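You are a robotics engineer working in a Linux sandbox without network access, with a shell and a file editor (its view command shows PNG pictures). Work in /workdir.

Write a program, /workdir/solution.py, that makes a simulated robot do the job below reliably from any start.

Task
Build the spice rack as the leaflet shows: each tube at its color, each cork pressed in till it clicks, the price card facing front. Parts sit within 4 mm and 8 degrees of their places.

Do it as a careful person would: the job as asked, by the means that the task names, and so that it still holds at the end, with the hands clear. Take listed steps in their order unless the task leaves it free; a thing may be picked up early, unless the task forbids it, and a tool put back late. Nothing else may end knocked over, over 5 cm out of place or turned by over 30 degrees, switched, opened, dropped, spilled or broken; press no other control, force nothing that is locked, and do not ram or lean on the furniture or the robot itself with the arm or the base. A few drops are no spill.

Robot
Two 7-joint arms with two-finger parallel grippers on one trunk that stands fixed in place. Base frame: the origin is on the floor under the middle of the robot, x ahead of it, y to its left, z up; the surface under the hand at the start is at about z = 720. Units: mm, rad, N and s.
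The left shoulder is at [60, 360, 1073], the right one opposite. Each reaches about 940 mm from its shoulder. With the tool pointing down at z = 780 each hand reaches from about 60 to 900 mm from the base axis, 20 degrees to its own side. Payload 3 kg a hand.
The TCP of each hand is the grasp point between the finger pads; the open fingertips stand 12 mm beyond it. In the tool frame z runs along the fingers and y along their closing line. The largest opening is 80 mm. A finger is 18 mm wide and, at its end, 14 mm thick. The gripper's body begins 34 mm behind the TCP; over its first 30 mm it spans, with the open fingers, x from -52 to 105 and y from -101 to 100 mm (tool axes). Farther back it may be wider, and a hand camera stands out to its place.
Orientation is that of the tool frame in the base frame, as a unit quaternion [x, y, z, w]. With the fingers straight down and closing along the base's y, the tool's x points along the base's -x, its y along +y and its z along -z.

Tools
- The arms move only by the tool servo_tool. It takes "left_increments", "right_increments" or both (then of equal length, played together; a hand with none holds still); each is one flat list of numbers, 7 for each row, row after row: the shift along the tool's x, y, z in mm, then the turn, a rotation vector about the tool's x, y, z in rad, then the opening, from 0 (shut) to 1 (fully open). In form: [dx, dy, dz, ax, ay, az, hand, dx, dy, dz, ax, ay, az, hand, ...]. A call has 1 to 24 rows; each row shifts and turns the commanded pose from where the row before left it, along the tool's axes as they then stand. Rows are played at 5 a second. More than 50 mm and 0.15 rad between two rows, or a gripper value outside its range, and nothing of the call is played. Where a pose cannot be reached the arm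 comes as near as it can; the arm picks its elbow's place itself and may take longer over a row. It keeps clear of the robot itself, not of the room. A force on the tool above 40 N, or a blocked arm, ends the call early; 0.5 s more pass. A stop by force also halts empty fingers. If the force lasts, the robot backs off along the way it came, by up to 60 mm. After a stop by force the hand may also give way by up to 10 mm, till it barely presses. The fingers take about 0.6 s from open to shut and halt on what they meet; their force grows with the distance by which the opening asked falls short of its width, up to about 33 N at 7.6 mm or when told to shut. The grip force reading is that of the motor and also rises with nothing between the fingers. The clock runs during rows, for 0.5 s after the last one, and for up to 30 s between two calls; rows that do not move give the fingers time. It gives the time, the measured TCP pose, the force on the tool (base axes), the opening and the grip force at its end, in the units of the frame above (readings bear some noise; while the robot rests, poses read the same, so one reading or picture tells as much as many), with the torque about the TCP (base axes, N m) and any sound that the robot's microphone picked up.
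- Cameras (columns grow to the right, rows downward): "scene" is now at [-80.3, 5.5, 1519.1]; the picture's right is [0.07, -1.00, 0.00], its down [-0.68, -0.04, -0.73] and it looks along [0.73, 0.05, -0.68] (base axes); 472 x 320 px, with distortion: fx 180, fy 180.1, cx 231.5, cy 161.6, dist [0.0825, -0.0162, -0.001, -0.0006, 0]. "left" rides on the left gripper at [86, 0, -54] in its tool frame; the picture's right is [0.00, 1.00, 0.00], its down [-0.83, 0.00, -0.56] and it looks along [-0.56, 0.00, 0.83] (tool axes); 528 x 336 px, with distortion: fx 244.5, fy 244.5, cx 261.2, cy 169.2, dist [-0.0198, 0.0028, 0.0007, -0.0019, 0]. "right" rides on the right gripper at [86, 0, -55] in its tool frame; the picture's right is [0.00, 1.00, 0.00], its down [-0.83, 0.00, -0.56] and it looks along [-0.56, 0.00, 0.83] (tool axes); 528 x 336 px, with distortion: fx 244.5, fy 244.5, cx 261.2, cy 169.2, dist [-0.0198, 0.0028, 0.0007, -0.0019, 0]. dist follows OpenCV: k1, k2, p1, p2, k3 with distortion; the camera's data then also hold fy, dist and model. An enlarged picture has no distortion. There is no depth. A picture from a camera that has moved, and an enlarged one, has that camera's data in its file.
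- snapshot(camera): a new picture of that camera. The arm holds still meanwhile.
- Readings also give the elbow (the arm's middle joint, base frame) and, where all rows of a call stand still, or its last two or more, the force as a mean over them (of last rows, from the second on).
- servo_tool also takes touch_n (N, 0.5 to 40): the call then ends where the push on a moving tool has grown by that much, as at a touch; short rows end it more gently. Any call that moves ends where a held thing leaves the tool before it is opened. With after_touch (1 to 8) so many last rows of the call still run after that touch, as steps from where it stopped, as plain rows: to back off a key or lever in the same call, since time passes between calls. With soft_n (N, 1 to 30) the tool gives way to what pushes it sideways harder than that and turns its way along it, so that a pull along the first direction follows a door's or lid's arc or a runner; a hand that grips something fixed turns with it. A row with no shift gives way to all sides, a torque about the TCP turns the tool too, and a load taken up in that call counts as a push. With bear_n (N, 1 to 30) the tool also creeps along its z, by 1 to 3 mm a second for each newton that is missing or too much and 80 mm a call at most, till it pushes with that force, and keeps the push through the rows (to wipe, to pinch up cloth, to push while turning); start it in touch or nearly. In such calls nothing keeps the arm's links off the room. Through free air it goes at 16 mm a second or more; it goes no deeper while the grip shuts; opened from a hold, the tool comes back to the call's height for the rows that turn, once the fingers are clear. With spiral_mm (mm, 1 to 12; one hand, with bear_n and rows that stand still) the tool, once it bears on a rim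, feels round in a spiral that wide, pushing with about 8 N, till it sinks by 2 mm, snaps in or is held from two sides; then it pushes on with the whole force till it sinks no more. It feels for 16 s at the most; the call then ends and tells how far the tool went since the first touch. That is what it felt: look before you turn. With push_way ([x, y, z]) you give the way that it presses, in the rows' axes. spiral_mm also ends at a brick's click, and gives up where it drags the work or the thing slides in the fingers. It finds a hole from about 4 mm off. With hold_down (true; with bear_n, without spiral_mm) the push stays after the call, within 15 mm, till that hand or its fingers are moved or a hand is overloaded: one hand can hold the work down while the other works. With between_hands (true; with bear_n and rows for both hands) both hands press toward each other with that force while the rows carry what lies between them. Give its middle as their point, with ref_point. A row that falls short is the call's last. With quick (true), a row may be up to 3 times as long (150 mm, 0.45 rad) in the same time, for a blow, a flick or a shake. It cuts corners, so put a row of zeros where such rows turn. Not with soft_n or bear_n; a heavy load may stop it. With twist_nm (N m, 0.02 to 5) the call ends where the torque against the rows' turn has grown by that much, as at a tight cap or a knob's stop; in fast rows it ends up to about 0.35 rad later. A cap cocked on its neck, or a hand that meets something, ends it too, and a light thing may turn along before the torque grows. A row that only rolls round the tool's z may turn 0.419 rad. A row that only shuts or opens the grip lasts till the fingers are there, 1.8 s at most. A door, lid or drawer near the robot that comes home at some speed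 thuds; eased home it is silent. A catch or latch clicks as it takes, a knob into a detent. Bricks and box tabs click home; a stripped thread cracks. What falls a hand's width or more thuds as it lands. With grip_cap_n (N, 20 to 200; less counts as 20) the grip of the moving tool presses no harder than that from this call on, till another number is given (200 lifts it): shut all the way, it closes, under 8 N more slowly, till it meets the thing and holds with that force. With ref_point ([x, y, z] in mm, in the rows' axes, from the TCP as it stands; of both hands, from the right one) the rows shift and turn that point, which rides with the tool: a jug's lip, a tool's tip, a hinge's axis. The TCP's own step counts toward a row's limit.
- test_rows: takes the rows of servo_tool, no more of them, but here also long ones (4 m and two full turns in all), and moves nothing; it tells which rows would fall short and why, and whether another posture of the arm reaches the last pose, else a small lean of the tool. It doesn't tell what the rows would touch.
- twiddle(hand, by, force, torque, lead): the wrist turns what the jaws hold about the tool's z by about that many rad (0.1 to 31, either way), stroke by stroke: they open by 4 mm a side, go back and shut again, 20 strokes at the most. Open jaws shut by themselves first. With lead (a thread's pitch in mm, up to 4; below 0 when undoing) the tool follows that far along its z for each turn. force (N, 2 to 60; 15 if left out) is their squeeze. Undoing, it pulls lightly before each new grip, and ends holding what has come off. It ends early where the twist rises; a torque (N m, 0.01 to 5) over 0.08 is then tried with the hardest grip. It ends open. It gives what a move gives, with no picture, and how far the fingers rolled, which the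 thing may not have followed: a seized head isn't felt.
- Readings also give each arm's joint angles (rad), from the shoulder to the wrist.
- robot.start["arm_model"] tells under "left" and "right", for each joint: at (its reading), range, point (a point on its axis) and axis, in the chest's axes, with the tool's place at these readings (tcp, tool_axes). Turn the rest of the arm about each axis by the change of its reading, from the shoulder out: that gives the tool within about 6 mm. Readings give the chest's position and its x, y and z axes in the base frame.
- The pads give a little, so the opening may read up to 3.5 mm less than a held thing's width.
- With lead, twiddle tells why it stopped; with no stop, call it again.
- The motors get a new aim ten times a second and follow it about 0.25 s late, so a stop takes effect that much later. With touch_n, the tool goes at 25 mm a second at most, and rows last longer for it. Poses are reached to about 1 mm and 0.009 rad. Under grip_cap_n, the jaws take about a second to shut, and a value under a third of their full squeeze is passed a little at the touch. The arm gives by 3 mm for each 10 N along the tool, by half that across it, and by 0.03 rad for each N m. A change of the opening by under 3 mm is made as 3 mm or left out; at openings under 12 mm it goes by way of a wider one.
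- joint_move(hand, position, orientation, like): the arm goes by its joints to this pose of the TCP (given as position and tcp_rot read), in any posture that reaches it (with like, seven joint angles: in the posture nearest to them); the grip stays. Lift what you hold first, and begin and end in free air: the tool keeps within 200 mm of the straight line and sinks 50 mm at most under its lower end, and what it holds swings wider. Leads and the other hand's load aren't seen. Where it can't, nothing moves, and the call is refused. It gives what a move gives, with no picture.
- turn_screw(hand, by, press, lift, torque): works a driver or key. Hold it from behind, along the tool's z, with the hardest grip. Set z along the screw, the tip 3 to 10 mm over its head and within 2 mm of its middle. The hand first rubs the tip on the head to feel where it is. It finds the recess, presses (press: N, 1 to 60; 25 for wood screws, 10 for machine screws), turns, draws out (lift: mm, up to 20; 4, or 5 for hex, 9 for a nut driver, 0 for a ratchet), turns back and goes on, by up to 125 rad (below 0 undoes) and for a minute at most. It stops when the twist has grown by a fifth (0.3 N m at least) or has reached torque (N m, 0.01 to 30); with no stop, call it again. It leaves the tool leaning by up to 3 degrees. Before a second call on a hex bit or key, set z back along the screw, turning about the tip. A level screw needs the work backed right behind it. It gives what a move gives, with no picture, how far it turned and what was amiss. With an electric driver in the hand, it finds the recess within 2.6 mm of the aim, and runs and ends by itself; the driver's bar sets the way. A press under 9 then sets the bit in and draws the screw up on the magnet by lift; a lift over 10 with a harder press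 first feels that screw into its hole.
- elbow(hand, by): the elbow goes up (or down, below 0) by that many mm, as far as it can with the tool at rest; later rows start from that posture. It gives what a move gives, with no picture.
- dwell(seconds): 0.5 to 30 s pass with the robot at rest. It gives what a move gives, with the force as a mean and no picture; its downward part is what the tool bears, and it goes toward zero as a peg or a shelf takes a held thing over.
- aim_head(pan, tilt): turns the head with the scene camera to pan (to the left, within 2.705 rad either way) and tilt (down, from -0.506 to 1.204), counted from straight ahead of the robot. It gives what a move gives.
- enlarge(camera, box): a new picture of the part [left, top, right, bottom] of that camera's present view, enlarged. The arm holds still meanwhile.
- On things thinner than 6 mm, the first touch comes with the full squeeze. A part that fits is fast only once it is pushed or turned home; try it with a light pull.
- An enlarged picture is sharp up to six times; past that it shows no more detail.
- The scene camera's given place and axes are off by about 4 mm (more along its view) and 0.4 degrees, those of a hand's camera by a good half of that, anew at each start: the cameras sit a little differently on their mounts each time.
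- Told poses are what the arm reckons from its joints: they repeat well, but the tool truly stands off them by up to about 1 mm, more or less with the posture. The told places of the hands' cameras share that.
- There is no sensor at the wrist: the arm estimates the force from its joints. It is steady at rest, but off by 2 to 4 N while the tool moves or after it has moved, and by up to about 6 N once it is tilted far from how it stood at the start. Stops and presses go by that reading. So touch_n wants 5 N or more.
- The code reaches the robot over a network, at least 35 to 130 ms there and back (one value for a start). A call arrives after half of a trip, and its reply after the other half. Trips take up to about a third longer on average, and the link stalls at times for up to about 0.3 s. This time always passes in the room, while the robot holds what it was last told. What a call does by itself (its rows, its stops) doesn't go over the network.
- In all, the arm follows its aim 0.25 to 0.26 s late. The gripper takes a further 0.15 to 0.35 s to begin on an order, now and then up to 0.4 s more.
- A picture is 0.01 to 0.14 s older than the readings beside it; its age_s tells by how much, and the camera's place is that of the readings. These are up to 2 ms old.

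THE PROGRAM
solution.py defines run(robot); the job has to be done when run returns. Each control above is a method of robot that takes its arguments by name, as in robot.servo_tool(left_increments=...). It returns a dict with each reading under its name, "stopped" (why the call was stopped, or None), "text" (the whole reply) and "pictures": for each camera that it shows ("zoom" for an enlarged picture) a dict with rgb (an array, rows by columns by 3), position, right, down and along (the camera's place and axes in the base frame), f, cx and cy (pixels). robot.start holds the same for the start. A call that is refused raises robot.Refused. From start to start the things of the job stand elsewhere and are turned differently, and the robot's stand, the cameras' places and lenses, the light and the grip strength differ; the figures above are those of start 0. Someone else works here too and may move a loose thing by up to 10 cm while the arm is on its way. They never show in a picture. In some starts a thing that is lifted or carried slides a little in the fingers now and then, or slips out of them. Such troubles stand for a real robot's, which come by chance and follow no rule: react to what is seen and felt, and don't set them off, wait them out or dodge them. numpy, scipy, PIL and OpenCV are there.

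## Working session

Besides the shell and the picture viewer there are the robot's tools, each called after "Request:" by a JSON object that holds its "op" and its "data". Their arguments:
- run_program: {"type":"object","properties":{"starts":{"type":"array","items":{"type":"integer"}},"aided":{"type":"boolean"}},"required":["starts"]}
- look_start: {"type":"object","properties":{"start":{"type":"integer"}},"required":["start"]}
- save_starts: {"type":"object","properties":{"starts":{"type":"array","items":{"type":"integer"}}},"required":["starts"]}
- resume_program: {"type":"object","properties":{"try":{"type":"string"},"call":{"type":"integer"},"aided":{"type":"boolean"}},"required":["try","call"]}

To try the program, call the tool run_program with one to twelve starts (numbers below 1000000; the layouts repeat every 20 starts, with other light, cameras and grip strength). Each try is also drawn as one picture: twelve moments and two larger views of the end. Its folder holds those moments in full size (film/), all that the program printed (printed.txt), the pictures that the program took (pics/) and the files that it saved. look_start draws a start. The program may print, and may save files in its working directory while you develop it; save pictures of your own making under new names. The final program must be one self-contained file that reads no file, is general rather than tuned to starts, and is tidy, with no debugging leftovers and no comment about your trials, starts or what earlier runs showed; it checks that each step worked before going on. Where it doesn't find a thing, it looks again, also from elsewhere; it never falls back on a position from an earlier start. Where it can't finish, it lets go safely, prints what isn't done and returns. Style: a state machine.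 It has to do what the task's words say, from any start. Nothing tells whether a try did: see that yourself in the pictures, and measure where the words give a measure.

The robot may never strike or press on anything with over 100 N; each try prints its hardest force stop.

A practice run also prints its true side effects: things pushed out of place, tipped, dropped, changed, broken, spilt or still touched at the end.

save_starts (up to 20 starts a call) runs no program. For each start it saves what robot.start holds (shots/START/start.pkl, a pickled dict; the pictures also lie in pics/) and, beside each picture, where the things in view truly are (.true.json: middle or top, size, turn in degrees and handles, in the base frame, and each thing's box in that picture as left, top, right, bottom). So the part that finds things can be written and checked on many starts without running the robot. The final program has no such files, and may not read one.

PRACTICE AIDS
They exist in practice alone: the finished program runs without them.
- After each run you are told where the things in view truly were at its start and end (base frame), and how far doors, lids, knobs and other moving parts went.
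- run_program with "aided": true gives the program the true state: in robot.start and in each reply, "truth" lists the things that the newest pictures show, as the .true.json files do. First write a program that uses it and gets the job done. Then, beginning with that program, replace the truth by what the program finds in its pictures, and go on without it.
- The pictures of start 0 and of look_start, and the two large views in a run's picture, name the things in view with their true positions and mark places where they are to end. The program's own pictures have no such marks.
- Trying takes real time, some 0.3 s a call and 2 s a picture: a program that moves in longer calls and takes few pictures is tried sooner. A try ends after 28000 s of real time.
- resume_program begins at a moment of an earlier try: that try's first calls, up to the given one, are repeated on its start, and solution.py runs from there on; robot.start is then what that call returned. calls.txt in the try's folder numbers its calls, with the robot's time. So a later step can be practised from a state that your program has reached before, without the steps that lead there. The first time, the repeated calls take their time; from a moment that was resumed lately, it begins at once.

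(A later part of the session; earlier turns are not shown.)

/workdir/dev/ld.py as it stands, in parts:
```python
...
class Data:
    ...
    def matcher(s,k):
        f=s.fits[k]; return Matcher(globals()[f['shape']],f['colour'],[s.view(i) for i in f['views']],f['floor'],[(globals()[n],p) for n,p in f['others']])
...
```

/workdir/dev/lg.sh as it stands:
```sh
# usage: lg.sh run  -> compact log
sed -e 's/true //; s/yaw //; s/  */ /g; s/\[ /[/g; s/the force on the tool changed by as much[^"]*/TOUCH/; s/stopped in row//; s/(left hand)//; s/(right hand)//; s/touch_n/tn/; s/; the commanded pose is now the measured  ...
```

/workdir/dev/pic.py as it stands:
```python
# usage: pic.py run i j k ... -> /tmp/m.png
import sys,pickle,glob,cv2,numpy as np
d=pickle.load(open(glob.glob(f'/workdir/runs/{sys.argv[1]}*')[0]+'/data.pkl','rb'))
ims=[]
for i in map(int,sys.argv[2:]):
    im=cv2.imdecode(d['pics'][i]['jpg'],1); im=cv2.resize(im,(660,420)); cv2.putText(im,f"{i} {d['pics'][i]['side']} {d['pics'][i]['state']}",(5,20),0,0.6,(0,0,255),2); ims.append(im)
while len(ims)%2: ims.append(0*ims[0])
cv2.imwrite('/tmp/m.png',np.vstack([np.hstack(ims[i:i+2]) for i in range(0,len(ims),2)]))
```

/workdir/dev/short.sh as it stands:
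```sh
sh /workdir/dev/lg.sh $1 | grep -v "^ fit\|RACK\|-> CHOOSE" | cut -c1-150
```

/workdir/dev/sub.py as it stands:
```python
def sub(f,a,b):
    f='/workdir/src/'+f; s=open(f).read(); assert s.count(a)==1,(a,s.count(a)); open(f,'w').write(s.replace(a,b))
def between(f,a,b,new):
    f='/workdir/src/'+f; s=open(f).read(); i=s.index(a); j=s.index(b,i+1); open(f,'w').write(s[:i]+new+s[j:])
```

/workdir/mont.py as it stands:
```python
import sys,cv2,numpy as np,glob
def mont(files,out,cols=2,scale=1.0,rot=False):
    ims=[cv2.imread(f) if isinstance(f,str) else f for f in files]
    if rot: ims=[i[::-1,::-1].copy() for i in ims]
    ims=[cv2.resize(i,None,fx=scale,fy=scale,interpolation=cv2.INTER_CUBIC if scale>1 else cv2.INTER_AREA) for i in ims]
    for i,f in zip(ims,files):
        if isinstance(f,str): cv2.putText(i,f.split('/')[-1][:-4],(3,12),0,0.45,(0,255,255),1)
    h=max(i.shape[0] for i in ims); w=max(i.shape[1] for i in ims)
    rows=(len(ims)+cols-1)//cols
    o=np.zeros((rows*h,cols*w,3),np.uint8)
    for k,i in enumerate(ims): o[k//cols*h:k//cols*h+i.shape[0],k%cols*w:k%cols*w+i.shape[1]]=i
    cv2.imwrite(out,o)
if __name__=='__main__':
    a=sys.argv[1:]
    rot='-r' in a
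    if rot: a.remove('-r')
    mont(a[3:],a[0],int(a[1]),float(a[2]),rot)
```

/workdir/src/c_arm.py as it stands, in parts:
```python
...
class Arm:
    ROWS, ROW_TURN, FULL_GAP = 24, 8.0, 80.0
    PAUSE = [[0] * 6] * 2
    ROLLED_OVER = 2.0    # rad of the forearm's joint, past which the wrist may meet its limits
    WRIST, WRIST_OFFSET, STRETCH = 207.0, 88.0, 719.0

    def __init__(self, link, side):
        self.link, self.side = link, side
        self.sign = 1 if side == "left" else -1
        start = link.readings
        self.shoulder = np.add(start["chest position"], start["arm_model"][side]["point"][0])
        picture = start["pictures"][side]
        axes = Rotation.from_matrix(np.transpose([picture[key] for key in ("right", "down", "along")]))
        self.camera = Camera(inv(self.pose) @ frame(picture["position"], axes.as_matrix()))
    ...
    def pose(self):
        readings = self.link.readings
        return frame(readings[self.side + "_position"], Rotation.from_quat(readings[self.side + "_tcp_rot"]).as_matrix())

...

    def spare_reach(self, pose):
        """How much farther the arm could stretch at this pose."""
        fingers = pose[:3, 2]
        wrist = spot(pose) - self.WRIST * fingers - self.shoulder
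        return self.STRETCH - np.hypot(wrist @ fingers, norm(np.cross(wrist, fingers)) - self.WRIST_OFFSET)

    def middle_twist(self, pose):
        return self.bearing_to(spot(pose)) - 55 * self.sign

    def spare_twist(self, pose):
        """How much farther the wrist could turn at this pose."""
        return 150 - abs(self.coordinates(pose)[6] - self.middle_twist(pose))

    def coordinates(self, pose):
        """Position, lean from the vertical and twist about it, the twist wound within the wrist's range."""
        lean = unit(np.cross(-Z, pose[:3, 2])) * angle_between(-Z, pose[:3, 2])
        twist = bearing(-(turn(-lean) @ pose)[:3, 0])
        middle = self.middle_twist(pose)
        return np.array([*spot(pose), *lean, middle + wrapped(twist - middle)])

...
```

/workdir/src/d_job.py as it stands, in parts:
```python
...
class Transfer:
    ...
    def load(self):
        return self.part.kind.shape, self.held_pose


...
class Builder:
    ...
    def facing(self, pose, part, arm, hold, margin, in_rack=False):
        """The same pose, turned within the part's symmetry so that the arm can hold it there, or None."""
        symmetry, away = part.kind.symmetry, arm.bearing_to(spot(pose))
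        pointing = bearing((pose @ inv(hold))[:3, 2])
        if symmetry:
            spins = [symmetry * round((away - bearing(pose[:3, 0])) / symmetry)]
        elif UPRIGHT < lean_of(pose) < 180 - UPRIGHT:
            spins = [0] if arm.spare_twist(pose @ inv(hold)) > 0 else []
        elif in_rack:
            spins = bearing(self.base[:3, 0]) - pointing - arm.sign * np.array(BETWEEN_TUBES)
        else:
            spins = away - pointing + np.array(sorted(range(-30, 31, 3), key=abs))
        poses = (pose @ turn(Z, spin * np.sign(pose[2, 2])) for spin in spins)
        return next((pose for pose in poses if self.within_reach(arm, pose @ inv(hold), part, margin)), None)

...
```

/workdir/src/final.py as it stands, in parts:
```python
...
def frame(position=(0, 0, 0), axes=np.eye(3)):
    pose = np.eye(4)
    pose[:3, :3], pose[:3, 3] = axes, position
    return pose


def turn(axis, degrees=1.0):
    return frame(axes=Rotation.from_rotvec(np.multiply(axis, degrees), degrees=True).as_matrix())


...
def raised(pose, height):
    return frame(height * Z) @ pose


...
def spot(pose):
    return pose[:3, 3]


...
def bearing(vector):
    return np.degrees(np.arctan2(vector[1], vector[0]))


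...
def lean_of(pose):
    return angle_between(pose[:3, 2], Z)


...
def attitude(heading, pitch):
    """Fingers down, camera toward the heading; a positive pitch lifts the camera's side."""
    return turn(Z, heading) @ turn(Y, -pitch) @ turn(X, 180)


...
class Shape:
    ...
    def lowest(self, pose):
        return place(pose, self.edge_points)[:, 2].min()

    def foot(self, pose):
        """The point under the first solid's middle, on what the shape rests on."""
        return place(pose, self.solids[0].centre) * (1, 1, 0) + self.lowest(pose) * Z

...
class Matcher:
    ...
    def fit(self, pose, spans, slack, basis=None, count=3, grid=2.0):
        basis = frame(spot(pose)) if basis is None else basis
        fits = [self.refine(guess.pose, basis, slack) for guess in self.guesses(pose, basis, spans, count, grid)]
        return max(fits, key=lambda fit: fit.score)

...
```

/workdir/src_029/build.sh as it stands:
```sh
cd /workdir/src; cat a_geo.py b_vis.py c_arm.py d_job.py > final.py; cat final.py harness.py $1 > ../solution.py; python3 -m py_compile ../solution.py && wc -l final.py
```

```bash
cd /workdir; sh dev/lg.sh 035_start29 | grep -A8 "call 39 t" | cut -c1-200; python3 - <<'EOF'
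import pickle
d=pickle.load(open('/workdir/runs/035_start29/data.pkl','rb'))
for j in d['joints']:
    if 36<=j[0]<=50: print(j)
for i in range(7,13):
    p=d['pics'][i]; print(i,p['state'],[(t['centre'],t['yaw']) for t in p['truth'] if 'yellow' in t['name']])
EOF
sed -n 228,240p runs/035_start29/calls.txt; python3 dev/pic.py 035_start29 4 8 9 10
```

```text
== yellow left -> [717.3 20.6 778.6] from [651. 94.7 740.7] grip 45 call 39 t423
 fit15 TUBE v[9, 10] s=0.07/0.01 at [647.9 100.2 740.5] d [-0.2 6. 2.1] [-5.9 1.2 -0.1] [711.0, 30.0, 740.0] -60.0 tilt 90 err [-63.1 70.2 0.5] 0.7s
 #45 UNWIND left [-0.026, -0.22, 0.087, 2.403, 0.028, 0.958, 0.045] None
 RACK moved 0.3 to [812.7 70.5 737.6] 
 fit21 TUBE v[11, 12, 13, 14, 15, 16, 17, 18] s=0.36/0.12 at [823.2 187.8 778.3] d [-1.3 -1.7 -11.3] [0.3 0.4 0. ] 0.5s
 fit22 TUBE v[11, 12, 13, 14, 15, 16, 17, 18] s=0.63/0.85 at [713.3 31.3 742.6] d [3. -1. -0.9] [-6.4 0.2 0. ] 0.4s
 fit23 TUBE v[11, 12, 13, 14, 15, 16, 17, 18] s=0.63/0.85 at [713.3 31.3 742.6] d [-4. 1.2 -1.3] [-6.4 0.2 0. ] 0.4s
 fit24 TUBE v[11, 12, 13, 14, 15, 16, 17, 18] s=0.53/0.70 at [746.3 47. 734.5] d [-2.1 -2.5 -2.2] [7.3 -12.1 0.1] 0.4s
 fit25 TUBE v[11, 12, 13, 14, 15, 16, 17, 18] s=0.62/0.92 at [724.7 37.7 741.9] d [5.3 0.1 0.6] [-6.1 -4.8 -0.2] 0.4s
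(37, 'right', [-0.34, 0.707, 0.941, 1.85, -1.22, 0.564, -2.185], [678.5, -13.7, 957.3], [311.0, -378.0, 1281.9])
(39, 'right', [-1.532, 0.81, 1.4, 2.578, -0.445, 0.117, -0.853], [576.3, -299.1, 948.2], [149.9, -594.8, 1280.8])
(40, 'left', [-0.459, 0.504, 1.021, 2.185, -1.752, 0.784, -1.134], [610.1, 86.6, 929.1], [262.0, 380.9, 1328.9])
(41, 'left', [-0.3, 0.808, 0.845, 2.107, -2.072, 0.902, -0.944], [610.9, 87.1, 802.7], [332.9, 380.1, 1252.0])
(44, 'left', [-0.689, 0.223, 1.239, 2.196, -1.367, 0.66, -1.424], [610.2, 87.4, 1038.7], [183.9, 361.1, 1374.9])
(46, 'left', [-0.016, 0.103, -0.304, 2.368, 1.204, 0.845, -2.204], [578.7, 440.4, 948.0], [170.9, 386.9, 1379.0])
(47, 'left', [-0.972, 0.438, 0.881, 2.26, -0.164, 0.161, -3.634], [679.2, 391.5, 938.8], [214.9, 473.9, 1337.0])
(49, 'left', [-0.803, 0.73, 0.798, 1.824, -0.499, 0.365, -3.4], [785.1, 390.8, 938.7], [279.2, 500.9, 1270.0])
7 search [([649.0, 95.0, 740.0], -80.0)]
8 search [([649.0, 95.0, 740.0], -80.0)]
9 locate [([706.0, 36.0, 740.0], -60.0)]
10 locate [([711.0, 30.0, 740.0], -60.0)]
11 search [([711.0, 30.0, 740.0], -60.0)]
12 search [([711.0, 30.0, 740.0], -60.0)]
228 416.0 s enlarge
229 418.0 s servo_tool
230 418.1 s enlarge
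231 423.4 s servo_tool
232 456.0 s servo_tool
233 457.6 s servo_tool
234 457.6 s enlarge
235 457.7 s enlarge
236 460.9 s servo_tool
237 463.6 s joint_move
238 467.2 s servo_tool
239 472.9 s servo_tool
240 473.0 s enlarge
```

View /tmp/m.png

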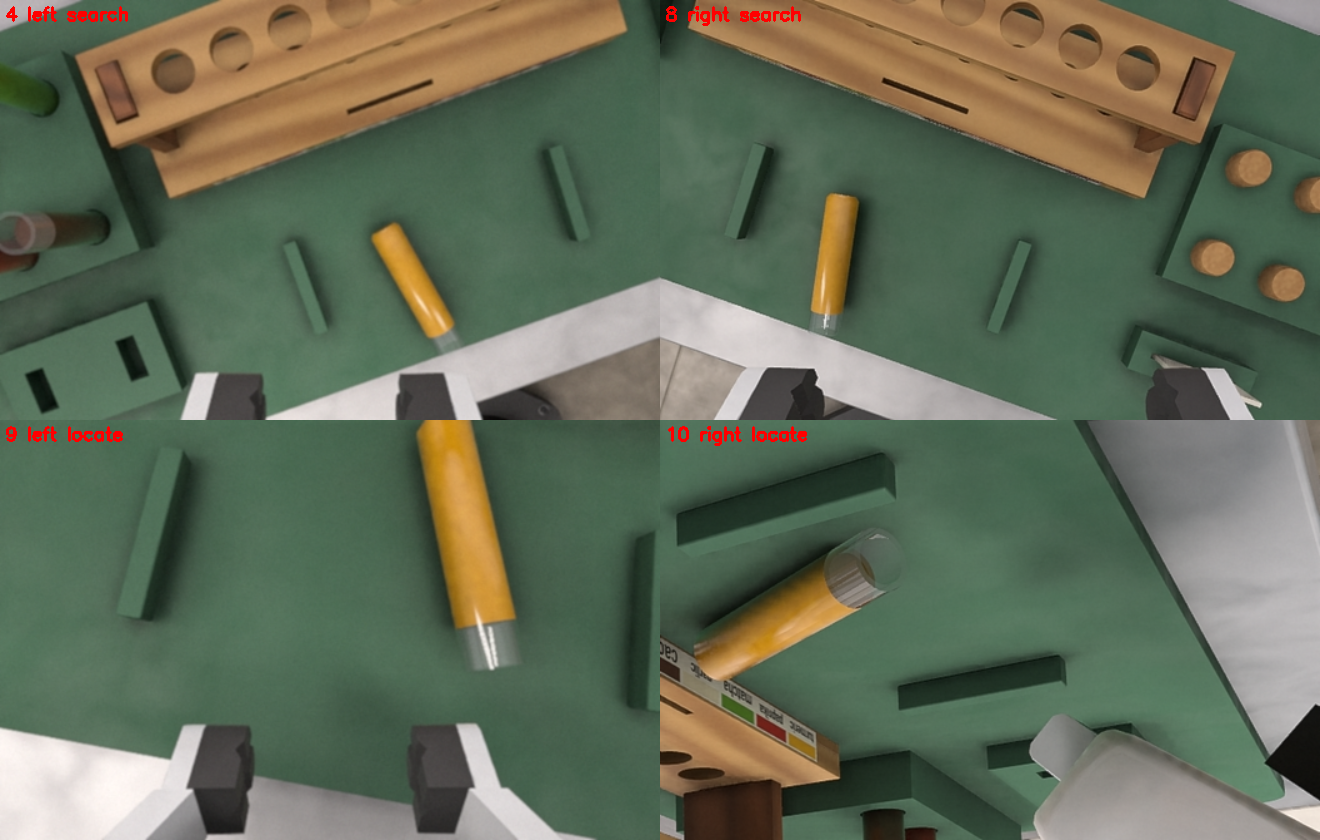

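```bash
cd /workdir; cat > /tmp/e.py <<'EOF'
exec(open('dev/sub.py').read())
between('c_arm.py','    def spare_reach','    def middle_twist','''    def wrist_at(self, pose):
        """The way from the shoulder to the wrist: along the fingers and across them."""
        pointing = pose[:3, 2]
        wrist = spot(pose) - self.WRIST * pointing - self.shoulder
        return wrist @ pointing, norm(np.cross(wrist, pointing)) - self.WRIST_OFFSET

    def spare_reach(self, pose):
        """How much farther the arm could stretch at this pose."""
        return self.UPPER_ARM + self.FOREARM - norm(self.wrist_at(pose))

''')
between('c_arm.py','    def spare_twist','    def coordinates','''    def wrist_allows(self, pose):
        """Whether the wrist twists far enough for this pose, and bends far enough outward."""
        wrist = self.wrist_at(pose)
        cosine = (norm(wrist) ** 2 + self.FOREARM ** 2 - self.UPPER_ARM ** 2) / (2 * norm(wrist) * self.FOREARM)
        bend = np.degrees(np.arccos(np.clip(cosine, -1, 1))) - bearing(wrist)
        return bend < self.MOST_BEND and abs(self.coordinates(pose)[6] - self.middle_twist(pose)) < self.MOST_TWIST

''')
sub('c_arm.py','''    WRIST, WRIST_OFFSET, STRETCH = 207.0, 88.0, 719.0
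''','''    UPPER_ARM, FOREARM, WRIST, WRIST_OFFSET = 326.0, 393.0, 207.0, 88.0
    MOST_BEND, MOST_TWIST = 19.0, 150.0
''')
sub('d_job.py','if arm.spare_twist(pose @ inv(hold)) > 0 else []','if arm.wrist_allows(pose @ inv(hold)) else []')
EOF
python3 /tmp/e.py; sh src/build.sh x_res.py; cat > /tmp/a.py <<'EOF'
__name__='x'
exec(open('dev/t6.py').read())
def bend(arm,pose):
    w=arm.wrist_at(pose); c=(norm(w)**2+393**2-326**2)/(2*norm(w)*393); return np.degrees(np.arccos(np.clip(c,-1,1)))-bearing(w)
L,Rr=b.arms
for a,p,h,pi in ((L,(627,75,746),0,-45),(Rr,(627,70,746),0,-45),(L,(663,70,746),0,-45),(L,(639,301,757),-2,-45),(L,(611,87,746),10,-45),(L,(672,122,826),-21,-47.8),(L,(712,22,822),-27,-48)):
    print(a.side,p,round(bend(a,frame(p)@attitude(h+180,pi)),1))
EOF
python3 /tmp/a.py; cat res.json
```

```text
1443 final.py
left (627, 75, 746) 11.7
right (627, 70, 746) -7.3
left (663, 70, 746) 8.6
left (639, 301, 757) 32.1
left (611, 87, 746) 4.4
left (672, 122, 826) 21.8
left (712, 22, 822) 12.5
{"run":"030_start29","done":11,"until":16,"drops":[[11,[780,40,890],0,0],[12,[770,-150,800],0,10],[13,[740,-60,890],40,20],[14,[790,-140,890],0,5],[15,[770,-200,800],90,170]]}
```

Request:
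{"op": "resume_program", "data": {"try": "030_start29", "call": 422, "aided": true}}

```text
start 29: the program ran to its end; ended at 2426 s after 679 calls; force stops 0; side effects: spice cork7 on the floor; picture: runs/036_start29/film.png
truly, at the start (base frame, mm): dark rack end middle [672.0, 305.0, 767.0], turned -90.0 degrees; dark rack end middle [672.0, 375.0, 767.0], turned -90.0 degrees; holed rack rail middle [677.0, 70.0, 745.0], turned -90.0 degrees; yellow turmeric tube middle [857.0, 393.0, 779.0], turned -90.0 degrees; red paprika tube middle [767.0, 341.0, 779.0], turned -90.0 degrees; green matcha tube middle [857.0, 289.0, 779.0], turned -90.0 degrees; cream garlic tube middle [767.0, 445.0, 779.0], turned -90.0 degrees; brown cacao tube middle [767.0, 289.0, 779.0], turned -90.0 degrees; pink rock salt tube middle [857.0, 341.0, 779.0], turned -90.0 degrees; black nigella tube middle [767.0, 393.0, 779.0], turned -90.0 degrees; purple beet tube middle [857.0, 445.0, 779.0], turned -90.0 degrees; spice price card middle [667.0, -175.0, 754.0], turned -90.0 degrees; cork stopper middle [747.0, -155.0, 744.0], turned 90.0 degrees; cork stopper middle [747.0, -207.0, 744.0], turned 90.0 degrees; cork stopper middle [747.0, -259.0, 744.0], turned 90.0 degrees; cork stopper middle [747.0, -311.0, 744.0], turned 90.0 degrees
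truly, at the end (base frame, mm): dark rack end middle [825.0, -82.0, 772.0], turned -90.0 degrees; dark rack end middle [825.0, 222.0, 772.0], turned -90.0 degrees; holed rack rail middle [824.0, 70.0, 801.0], turned -90.0 degrees; yellow turmeric tube middle [823.0, 190.0, 785.0], turned -145.0 degrees; red paprika tube middle [823.0, 156.0, 785.0], turned -140.0 degrees; green matcha tube middle [823.0, 122.0, 785.0], turned -117.0 degrees; cream garlic tube middle [824.0, 88.0, 785.0], turned -148.0 degrees; brown cacao tube middle [823.0, 54.0, 785.0], turned -138.0 degrees; pink rock salt tube middle [823.0, 20.0, 785.0], turned -145.0 degrees; black nigella tube middle [823.0, -14.0, 785.0], turned -148.0 degrees; purple beet tube middle [824.0, -48.0, 785.0], turned -150.0 degrees; spice price card middle [667.0, -175.0, 754.0], turned -90.0 degrees; cork stopper middle [823.0, 190.0, 837.0], turned 55.0 degrees; cork stopper middle [738.0, -160.0, 754.0], turned 56.0 degrees; cork stopper middle [969.0, -247.0, 732.0], turned -88.0 degrees; cork stopper middle [823.0, 122.0, 837.0], turned 90.0 degrees
align: lost
align: lost
align: lost
a cork was pressed, but no click was heard
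align: lost
choose: no cork is in sight and within reach
choose: no cork is in sight and within reach
choose: no cork is in sight and within reach
choose: no cork is in sight and within reach
choose: no cork is in sight and within reach
choose: no cork is in sight and within reach
choose: no cork is in sight and within reach
choose: no cork is in sight and within reach
not done: cork, cork, cork, cork, cork, card
```

```bash
cd /workdir; sh dev/short.sh 036_start29 | cut -c1-110
```

```text
== cork right -> [717.3 20.6 740.6] from [812.1 -154.6 743.3] grip 30 call 0 t708
 INJECT drop [780, 40, 890] 0 0
 #17 t742 r {} [778.5, 40.1, 905.0] F[-0.7, 0.4, -0.6] gap 69.6 ['heard: thud']
 STRAY cork [778.2 39.4 760.5] lean 9 head 35 [747.0, -155.0, 744.0] 90.0 tilt 0 err [31.2 194.4 16.5]
== cork right -> [717.3 20.6 740.6] from [747. -154.6 743.3] grip 30 call 38 t784
 hold [-6. 0. 13.1] pitch 30.0 -> INSERT
 insert -> RELEASE short 1.1 clicked False [717.0, 21.0, 742.0] 82.0 tilt 0 err [0.4 -0.2 -0.3]
 verify OK
== cork left -> [824.6 189.5 836.6] from [717.4 20.5 740.1] grip 30 call 57 t839
 hold [-5.4 0.2 13.7] pitch 30.0 -> INSERT
 #77 t873 l {'tn': 7.0} [823.4, 192.3, 852.6] F[0.2, 0.3, 2.2] gap 23.0 [" 7 : TOUCH"]
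 insert -> PRESS short 1.5 clicked False [824.0, 191.0, 838.0] 54.0 tilt 0 err [0.5 -0.5 0.1]
 #78 t876 l {'tn': 22} [823.0, 192.1, 848.7] F[1.6, 0.4, 1.7] gap 22.9 ['heard: snap', " 11 : TOUCH"]
 press -> RELEASE short -2.4 clicked True [824.0, 191.0, 837.0] 52.0 tilt 0 err [0.2 -0.8 -2.8]
 verify OK
== cork right -> [717.3 20.6 740.6] from [746.7 -206.4 743.3] grip 30 call 80 t879
 INJECT drop [770, -150, 800] 0 10
 STRAY cork [746.7 -153.4 751.5] lean 60 head 127 [747.0, -154.0, 751.0] 33.0 tilt 62 err [-0.3 0.6 0.5]
 STRAY cork [778.2 39.4 760.5] lean 9 head 35 [824.0, 190.0, 837.0] 52.0 tilt 0 err [-45.8 -150.6 -76.5]
== cork right -> [717.3 20.6 740.6] from [812.4 -206.5 743.3] grip 30 call 123 t975
 hold [-5.8 0. 13.3] pitch 30.0 -> INSERT
 insert -> RELEASE short 1.3 clicked False [747.0, -154.0, 751.0] 33.0 tilt 62 err [-29.8 174.3 -9.1]
 verify OK
== cork left -> [824.2 155.5 836.6] from [717. 20.4 741.3] grip 30 call 142 t1027
 hold [-6.3 0.2 13.5] pitch 30.0 -> INSERT
 #163 t1064 l {'tn': 7.0} [824.0, 156.4, 853.1] F[0.1, 1.1, 2.0] gap 23.0 [" 7 : TOUCH"]
 insert -> PRESS short 1.7 clicked False [824.0, 190.0, 837.0] 52.0 tilt 0 err [0.5 -34.8 1.3]
 #164 t1067 l {'tn': 22} [824.6, 156.5, 850.3] F[0.6, 2.0, 4.4] gap 23.0 ['heard: snap', " 10 : TOUCH"]
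 press -> RELEASE short -1.1 clicked True [824.0, 190.0, 837.0] 52.0 tilt 0 err [1.3 -34.7 -1.5]
 verify OK
== cork right -> [717.3 20.6 740.6] from [747. -258.5 743.3] grip 30 call 166 t1070
 INJECT drop [740, -60, 890] 40 20
 #183 t1105 r {} [743.2, -57.6, 904.9] F[0.5, -0.2, 0.0] gap 69.6 ['heard: thud']
 STRAY cork [703.8 -90.6 733.6] lean 7 head 76 [704.0, -90.0, 741.0] 137.0 tilt 180 err [-0.2 -0.6 -7.4]
 STRAY cork [746.7 -153.4 751.5] lean 60 head 127 [747.0, -154.0, 751.0] 33.0 tilt 62 err [-0.3 0.6 0.5]
 STRAY cork [778.2 39.4 760.5] lean 9 head 35 [704.0, -90.0, 741.0] 137.0 tilt 180 err [74.2 129.4 19.5]
== cork left -> [825.1 121.3 836.6] from [703.8 -90.6 733.6] grip 30 call 205 t1149
 hold [1.7 0.3 9.2] pitch 30.0 -> INSERT
 #220 t1203 l {'tn': 7.0} [820.3, 127.2, 853.7] F[0.9, 1.1, 1.9] gap 23.0 [" 5 : TOUCH"]
 insert -> CARRY short 14.8 clicked False [820.0, 126.0, 852.0] 104.0 tilt 180 err [2.7 -4.5 -0.6]
 hold [-6.6 0.2 14. ] pitch 30.0 -> INSERT
 #228 t1213 l {'tn': 7.0} [823.1, 121.9, 853.4] F[0.3, 0.9, 1.4] gap 23.0 [" 7 : TOUCH"]
 insert -> PRESS short 1.4 clicked False [824.0, 121.0, 847.0] 105.0 tilt 180 err [-0.2 -0.3 -9. ]
 #229 t1216 l {'tn': 22} [823.5, 121.8, 850.0] F[1.0, 0.6, 2.9] gap 22.9 [" 10 : TOUCH"]
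 #230 t1219 l {'tn': 30} [826.3, 121.3, 842.5] F[1.4, 1.7, 5.6] gap 23.4 [" 16 : TOUCH"]
 press -> RELEASE short -9.5 clicked False [827.0, 120.0, 847.0] 108.0 tilt 179 err [0.2 -0. -19.9]
 #235 t1229 l {'tn': 22} [823.5, 121.4, 874.1] F[1.6, 0.9, 3.1] gap 0.0 [" 13 : TOUCH"]
 #236 t1232 l {'tn': 30} [823.4, 122.1, 874.3] F[1.0, 1.0, 4.7] gap 0.0 [" 12 : TOUCH"]
 tamp clicked False
 verify BAD
 STRAY cork [831.8 247.3 758.5] lean 66 head -90 [824.0, 190.0, 837.0] 52.0 tilt 0 err [7.8 57.3 -78.5]
 STRAY cork [746.7 -153.4 751.5] lean 60 head 127 [747.0, -154.0, 751.0] 33.0 tilt 62 err [-0.3 0.6 0.5]
 STRAY cork [778.2 39.4 760.5] lean 9 head 35 [826.0, 121.0, 847.0] 108.0 tilt 180 err [-47.8 -81.6 -86.5]
== cork left -> [681.8 70.6 740.7] from [831.8 247.3 758.5] grip 90 call 260 t1276
 STRAY cork [776. 80. 772.] lean 96 head 0 [826.0, 121.0, 847.0] 108.0 tilt 180 err [-50. -41. -75.]
 STRAY cork [746.7 -153.4 751.5] lean 60 head 127 [747.0, -154.0, 751.0] 33.0 tilt 62 err [-0.3 0.6 0.5]
 STRAY cork [778.2 39.4 760.5] lean 9 head 35 [826.0, 121.0, 847.0] 108.0 tilt 180 err [-47.8 -81.6 -86.5]
== cork right -> [717.3 20.6 740.6] from [812.2 -258.7 743.3] grip 30 call 284 t1349
 hold [-6.3 0. 13. ] pitch 30.0 -> INSERT
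 insert -> RELEASE short 0.6 clicked False [747.0, -154.0, 751.0] 33.0 tilt 62 err [-29.9 174.4 -9.8]
 verify OK
== cork left -> [822.8 121.5 836.6] from [716.9 20.3 740.9] grip 30 call 305 t1407
 hold [-6. 0.2 12.7] pitch 30.0 -> INSERT
 #324 t1444 l {'tn': 7.0} [826.4, 125.5, 866.3] F[1.4, 0.7, 4.6] gap 23.0 [" 4 : TOUCH"]
 insert -> CARRY short 15.4 clicked False [842.0, 106.0, 849.0] 105.0 tilt 136 err [-15.4 19.7 3. ]
 hold [-3.6 0.1 11.6] pitch 30.0 -> INSERT
 #335 t1455 l {'tn': 7.0} [822.2, 123.9, 859.2] F[1.1, 1.3, 2.5] gap 23.0 [" 5 : TOUCH"]
 insert -> CARRY short 14.5 clicked False [823.0, 190.0, 837.0] 55.0 tilt 0 err [1. -68.7 14.1]
 hold [-3.5 0.2 11.6] pitch 30.0 -> INSERT
 #346 t1467 l {'tn': 7.0} [821.7, 122.8, 859.3] F[0.9, 1.0, 1.7] gap 23.0 [" 5 : TOUCH"]
 insert -> CARRY short 14.8 clicked False [823.0, 190.0, 837.0] 55.0 tilt 0 err [0.1 -69.5 14.4]
 hold [-3.6 0.2 11.6] pitch 30.0 -> PUT_BACK
 put_back -> CARRY call 352
 hold [-4. 0.2 12.6] pitch 14.4 -> INSERT
 insert -> RELEASE short 0.7 clicked False [747.0, -154.0, 751.0] 33.0 tilt 62 err [-29.8 174.8 -9.7]
 verify OK
 STRAY cork [776. 80. 772.] lean 96 head 0 [823.0, 190.0, 837.0] 55.0 tilt 0 err [-47. -110. -65.]
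 STRAY cork [746.7 -153.4 751.5] lean 60 head 127 [747.0, -154.0, 751.0] 33.0 tilt 62 err [-0.3 0.6 0.5]
 STRAY cork [778.2 39.4 760.5] lean 9 head 35 [823.0, 190.0, 837.0] 55.0 tilt 0 err [-44.8 -150.6 -76.5]
 STRAY cork [717.2 20.9 741.2] lean 0 head 0 [747.0, -154.0, 751.0] 33.0 tilt 62 err [-29.8 174.9 -9.8]
== cork left -> [823.1 122.1 836.6] from [717.2 20.9 741.2] grip 30 call 392 t1548
 STRAY cork [776. 80. 772.] lean 96 head 0 [823.0, 190.0, 837.0] 55.0 tilt 0 err [-47. -110. -65.]
 STRAY cork [746.7 -153.4 751.5] lean 60 head 127 [747.0, -154.0, 751.0] 33.0 tilt 62 err [-0.3 0.6 0.5]
 STRAY cork [778.2 39.4 760.5] lean 9 head 35 [823.0, 190.0, 837.0] 55.0 tilt 0 err [-44.8 -150.6 -76.5]
 STRAY cork [727.3 108.5 740.8] lean 91 head 81 [823.0, 190.0, 837.0] 55.0 tilt 0 err [-95.7 -81.5 -96.2]
== cork right -> [717.3 20.6 740.6] from [746.9 -310.6 743.3] grip 30 call 415 t1601
 hold [-6.1 -0. 13.1] pitch 30.0 -> INSERT
 insert -> RELEASE short 1.5 clicked False [717.0, 21.0, 742.0] 116.0 tilt 0 err [0.3 -0. 0.1]
 verify OK
== cork left -> [823.3 121.9 836.6] from [716.9 20.9 740.8] grip 30 call 434 t1658
 hold [-5.9 0.2 13.2] pitch 30.0 -> INSERT
 #452 t1695 l {'tn': 7.0} [823.1, 122.8, 853.0] F[1.3, 1.6, 3.1] gap 23.0 [" 7 : TOUCH"]
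 insert -> PRESS short 2.0 clicked False [824.0, 122.0, 838.0] 88.0 tilt 0 err [-0.1 -0.5 0.6]
 #453 t1698 l {'tn': 22} [823.8, 123.5, 849.4] F[2.2, 0.0, 4.3] gap 23.0 ['heard: snap', " 11 : TOUCH"]
 press -> RELEASE short -1.6 clicked True [824.0, 123.0, 837.0] 90.0 tilt 1 err [0.6 -0.8 -2. ]
 verify OK
== cork right -> [824.9 87.6 836.6] from [812. -310.9 743.3] grip 36 call 455 t1701
 INJECT drop [790, -140, 890] 0 5
 #472 t1738 r {} [790.0, -140.1, 906.6] F[0.6, 1.0, -1.0] gap 69.4 ['heard: thud']
 #473 t1740 r {} [790.0, -140.1, 906.6] F[0.6, 1.1, -1.0] gap 33.4 ['heard: thud, thud']
 STRAY cork [776. 80. 772.] lean 96 head 0 [823.0, 122.0, 837.0] 90.0 tilt 0 err [-47. -42. -65.]
 STRAY cork [746.7 -153.4 751.5] lean 60 head 127 [738.0, -160.0, 754.0] 56.0 tilt 90 err [8.7 6.6 -2.5]
 STRAY cork [778.2 39.4 760.5] lean 9 head 35 [823.0, 122.0, 837.0] 90.0 tilt 0 err [-44.8 -82.6 -76.5]
 STRAY cork [727.3 108.5 740.8] lean 91 head 81 [823.0, 122.0, 837.0] 90.0 tilt 0 err [-95.7 -13.5 -96.2]
 STRAY cork MISSING
 TROUBLE choose no cork is in sight and within reach call 493
 STRAY cork [776. 80. 772.] lean 96 head 0 [823.0, 122.0, 837.0] 90.0 tilt 0 err [-47. -42. -65.]
 STRAY cork [746.7 -153.4 751.5] lean 60 head 127 [738.0, -160.0, 754.0] 56.0 tilt 90 err [8.7 6.6 -2.5]
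 STRAY cork [778.2 39.4 760.5] lean 9 head 35 [823.0, 122.0, 837.0] 90.0 tilt 0 err [-44.8 -82.6 -76.5]
 STRAY cork [727.3 108.5 740.8] lean 91 head 81 [823.0, 122.0, 837.0] 90.0 tilt 0 err [-95.7 -13.5 -96.2]
 STRAY cork MISSING
 TROUBLE choose no cork is in sight and within reach call 511
 STRAY cork [776. 80. 772.] lean 96 head 0 [823.0, 122.0, 837.0] 90.0 tilt 0 err [-47. -42. -65.]
 STRAY cork [746.7 -153.4 751.5] lean 60 head 127 [738.0, -160.0, 754.0] 56.0 tilt 90 err [8.7 6.6 -2.5]
 STRAY cork [778.2 39.4 760.5] lean 9 head 35 [823.0, 122.0, 837.0] 90.0 tilt 0 err [-44.8 -82.6 -76.5]
 STRAY cork [727.3 108.5 740.8] lean 91 head 81 [823.0, 122.0, 837.0] 90.0 tilt 0 err [-95.7 -13.5 -96.2]
 STRAY cork MISSING
 TROUBLE choose no cork is in sight and within reach call 533
 STRAY cork [776. 80. 772.] lean 96 head 0 [823.0, 122.0, 837.0] 90.0 tilt 0 err [-47. -42. -65.]
 STRAY cork [746.7 -153.4 751.5] lean 60 head 127 [738.0, -160.0, 754.0] 56.0 tilt 90 err [8.7 6.6 -2.5]
 STRAY cork [778.2 39.4 760.5] lean 9 head 35 [823.0, 122.0, 837.0] 90.0 tilt 0 err [-44.8 -82.6 -76.5]
 STRAY cork [727.3 108.5 740.8] lean 91 head 81 [823.0, 122.0, 837.0] 90.0 tilt 0 err [-95.7 -13.5 -96.2]
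 STRAY cork [823.1 85.6 831.4] lean 0 head 52 [823.0, 122.0, 837.0] 90.0 tilt 0 err [0.1 -36.4 -5.6]
== cork left -> [824.7 87.5 836.6] from [823.1 85.6 831.4] grip 30 call 551 t1991
 STRAY cork [776. 80. 772.] lean 96 head 0 [823.0, 122.0, 837.0] 90.0 tilt 0 err [-47. -42. -65.]
 STRAY cork [746.7 -153.4 751.5] lean 60 head 127 [738.0, -160.0, 754.0] 56.0 tilt 90 err [8.7 6.6 -2.5]
 STRAY cork [778.2 39.4 760.5] lean 9 head 35 [823.0, 122.0, 837.0] 90.0 tilt 0 err [-44.8 -82.6 -76.5]
 STRAY cork [727.3 108.5 740.8] lean 91 head 81 [823.0, 122.0, 837.0] 90.0 tilt 0 err [-95.7 -13.5 -96.2]
 STRAY cork MISSING
 TROUBLE choose no cork is in sight and within reach call 576
 STRAY cork [776. 80. 772.] lean 96 head 0 [823.0, 122.0, 837.0] 90.0 tilt 0 err [-47. -42. -65.]
 STRAY cork [746.7 -153.4 751.5] lean 60 head 127 [738.0, -160.0, 754.0] 56.0 tilt 90 err [8.7 6.6 -2.5]
 STRAY cork [778.2 39.4 760.5] lean 9 head 35 [823.0, 122.0, 837.0] 90.0 tilt 0 err [-44.8 -82.6 -76.5]
 STRAY cork [727.3 108.5 740.8] lean 91 head 81 [823.0, 122.0, 837.0] 90.0 tilt 0 err [-95.7 -13.5 -96.2]
 STRAY cork MISSING
 TROUBLE choose no cork is in sight and within reach call 594
 STRAY cork [776. 80. 772.] lean 96 head 0 [823.0, 122.0, 837.0] 90.0 tilt 0 err [-47. -42. -65.]
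 STRAY cork [746.7 -153.4 751.5] lean 60 head 127 [738.0, -160.0, 754.0] 56.0 tilt 90 err [8.7 6.6 -2.5]
 STRAY cork [778.2 39.4 760.5] lean 9 head 35 [823.0, 122.0, 837.0] 90.0 tilt 0 err [-44.8 -82.6 -76.5]
 STRAY cork [727.3 108.5 740.8] lean 91 head 81 [823.0, 122.0, 837.0] 90.0 tilt 0 err [-95.7 -13.5 -96.2]
 STRAY cork MISSING
 TROUBLE choose no cork is in sight and within reach call 616
 STRAY cork [776. 80. 772.] lean 96 head 0 [823.0, 122.0, 837.0] 90.0 tilt 0 err [-47. -42. -65.]
 STRAY cork [746.7 -153.4 751.5] lean 60 head 127 [738.0, -160.0, 754.0] 56.0 tilt 90 err [8.7 6.6 -2.5]
 STRAY cork [778.2 39.4 760.5] lean 9 head 35 [823.0, 122.0, 837.0] 90.0 tilt 0 err [-44.8 -82.6 -76.5]
 STRAY cork [727.3 108.5 740.8] lean 91 head 81 [823.0, 122.0, 837.0] 90.0 tilt 0 err [-95.7 -13.5 -96.2]
 STRAY cork [822.9 90. 831.3] lean 0 head 52 [823.0, 122.0, 837.0] 90.0 tilt 0 err [-0.1 -32. -5.7]
== cork left -> [824.9 87.5 836.6] from [822.9 90. 831.3] grip 30 call 634 t2280
 STRAY cork [776. 80. 772.] lean 96 head 0 [823.0, 122.0, 837.0] 90.0 tilt 0 err [-47. -42. -65.]
 STRAY cork [746.7 -153.4 751.5] lean 60 head 127 [738.0, -160.0, 754.0] 56.0 tilt 90 err [8.7 6.6 -2.5]
 STRAY cork [778.2 39.4 760.5] lean 9 head 35 [823.0, 122.0, 837.0] 90.0 tilt 0 err [-44.8 -82.6 -76.5]
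 STRAY cork [727.3 108.5 740.8] lean 91 head 81 [823.0, 122.0, 837.0] 90.0 tilt 0 err [-95.7 -13.5 -96.2]
 STRAY cork MISSING
 TROUBLE choose no cork is in sight and within reach call 659
 STRAY cork [776. 80. 772.] lean 96 head 0 [823.0, 122.0, 837.0] 90.0 tilt 0 err [-47. -42. -65.]
 STRAY cork [746.7 -153.4 751.5] lean 60 head 127 [738.0, -160.0, 754.0] 56.0 tilt 90 err [8.7 6.6 -2.5]
 STRAY cork [778.2 39.4 760.5] lean 9 head 35 [823.0, 122.0, 837.0] 90.0 tilt 0 err [-44.8 -82.6 -76.5]
 STRAY cork [727.3 108.5 740.8] lean 91 head 81 [823.0, 122.0, 837.0] 90.0 tilt 0 err [-95.7 -13.5 -96.2]
 STRAY cork MISSING
 TROUBLE choose no cork is in sight and within reach call 677
end 2425.9 calls 677
```

```bash
cd /workdir; cat > /tmp/a.py <<'EOF'
exec(open('dev/ld.py').read())
def upended(shape,pose):
    o=pose@turn(X,180); return frame(shape.foot(pose)-shape.foot(o))@o
for run in ('033_start29','034_start29','035_start29','032_start28','036_start29'):
    D=Data(run); n=0
    for k,f in enumerate(D.fits):
        if f['state']=='locate' and (len(f['views'])==2 or (run[:3]=='036' and spot(f['pose'])[0]<730)) and n<6:
            n+=1; m=D.matcher(k); m.floor=-np.inf; p=f['pose']
            if lean_of(p)<20: p=raised(p,729-m.shape.lowest(p))
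            r=[m.fit(q,(4,8,8,8,8,0) if 20<lean_of(p)<160 else (8,8,3,0,0,0),(3,3,3,5,5,0),q) for q in (p,upended(m.shape,p))]
            t=f['truth']
            print(run,k,f['name'],f['views'],t and (t['centre'],t['tilt']),*[f"| {x.score:.2f} {spot(x.pose).round()} lean {lean_of(x.pose):.0f}" for x in r],flush=True)
print([i for i,p in enumerate(D.pics) if p['state']=='search' and D.pics[i-1]['state']!='search'])
EOF
python3 /tmp/a.py
```

```text
033_start29 15 yellow [9, 10] ([729.0, 226.0, 740.0], 90) | 0.55 [715. 217. 741.] lean 90 | 0.73 [729. 225. 741.] lean 90
033_start29 30 yellow [19, 20] ([729.0, 226.0, 740.0], 90) | 0.62 [730. 226. 739.] lean 90 | 0.53 [718. 219. 739.] lean 90
033_start29 47 yellow [31, 32] ([676.0, 71.0, 740.0], 90) | 0.57 [676.  70. 739.] lean 88 | 0.55 [691.  70. 738.] lean 94
033_start29 64 yellow [43, 44] ([680.0, 71.0, 740.0], 90) | 0.59 [680.  70. 739.] lean 88 | 0.55 [693.  71. 741.] lean 90
033_start29 81 yellow [55, 56] ([680.0, 75.0, 740.0], 90) | 0.57 [680.  74. 739.] lean 88 | 0.54 [695.  74. 739.] lean 93
033_start29 98 yellow [67, 68] ([681.0, 76.0, 740.0], 90) | 0.59 [681.  76. 739.] lean 88 | 0.55 [697.  76. 738.] lean 93
034_start29 15 yellow [9, 10] ([729.0, 226.0, 740.0], 90) | 0.56 [716. 218. 740.] lean 90 | 0.74 [729. 225. 740.] lean 90
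034_start29 30 yellow [19, 20] ([729.0, 226.0, 740.0], 90) | 0.58 [728. 225. 740.] lean 90 | 0.52 [718. 219. 740.] lean 90
034_start29 47 yellow [31, 32] ([669.0, 75.0, 740.0], 90) | 0.59 [669.  75. 738.] lean 88 | 0.55 [685.  75. 738.] lean 93
035_start29 15 yellow [9, 10] ([711.0, 30.0, 740.0], 90) | 0.07 [648. 100. 740.] lean 88 | 0.08 [656. 104. 739.] lean 96
035_start29 30 yellow [19, 20] ([711.0, 30.0, 740.0], 90) | 0.53 [712.  30. 741.] lean 90 | 0.58 [723.  37. 741.] lean 90
035_start29 47 yellow [31, 32] ([673.0, 73.0, 740.0], 90) | 0.58 [674.  73. 740.] lean 90 | 0.56 [689.  73. 738.] lean 93
035_start29 127 red [84, 85] ([679.0, 300.0, 753.0], 90) | 0.58 [679. 300. 752.] lean 88 | 0.56 [694. 300. 753.] lean 89
036_start29 19 cork [14] ([717.0, 21.0, 741.0], 0) | 0.69 [718.  20. 743.] lean 0 | 0.44 [715.  22. 742.] lean 176
036_start29 43 cork [32] ([747.0, -154.0, 751.0], 62) | 0.70 [717.  20. 742.] lean 0 | 0.47 [715.  21. 743.] lean 176
036_start29 63 cork [45] ([704.0, -90.0, 741.0], 180) | 0.66 [705. -91. 741.] lean 6 | 0.63 [704. -91. 743.] lean 173
036_start29 87 cork [62, 63] ([824.0, 190.0, 837.0], 0) | 0.22 [840. 248. 758.] lean 62 | 0.25 [840. 245. 755.] lean 121
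036_start29 106 cork [77] ([747.0, -154.0, 751.0], 62) | 0.69 [717.  20. 742.] lean 0 | 0.47 [715.  22. 743.] lean 176
036_start29 131 cork [102] ([747.0, -154.0, 751.0], 62) | 0.00 [715.  13. 743.] lean 0 | 0.00 [716.  31. 740.] lean 180
[1, 19, 37, 54, 64, 94, 103, 121, 154, 187]
```

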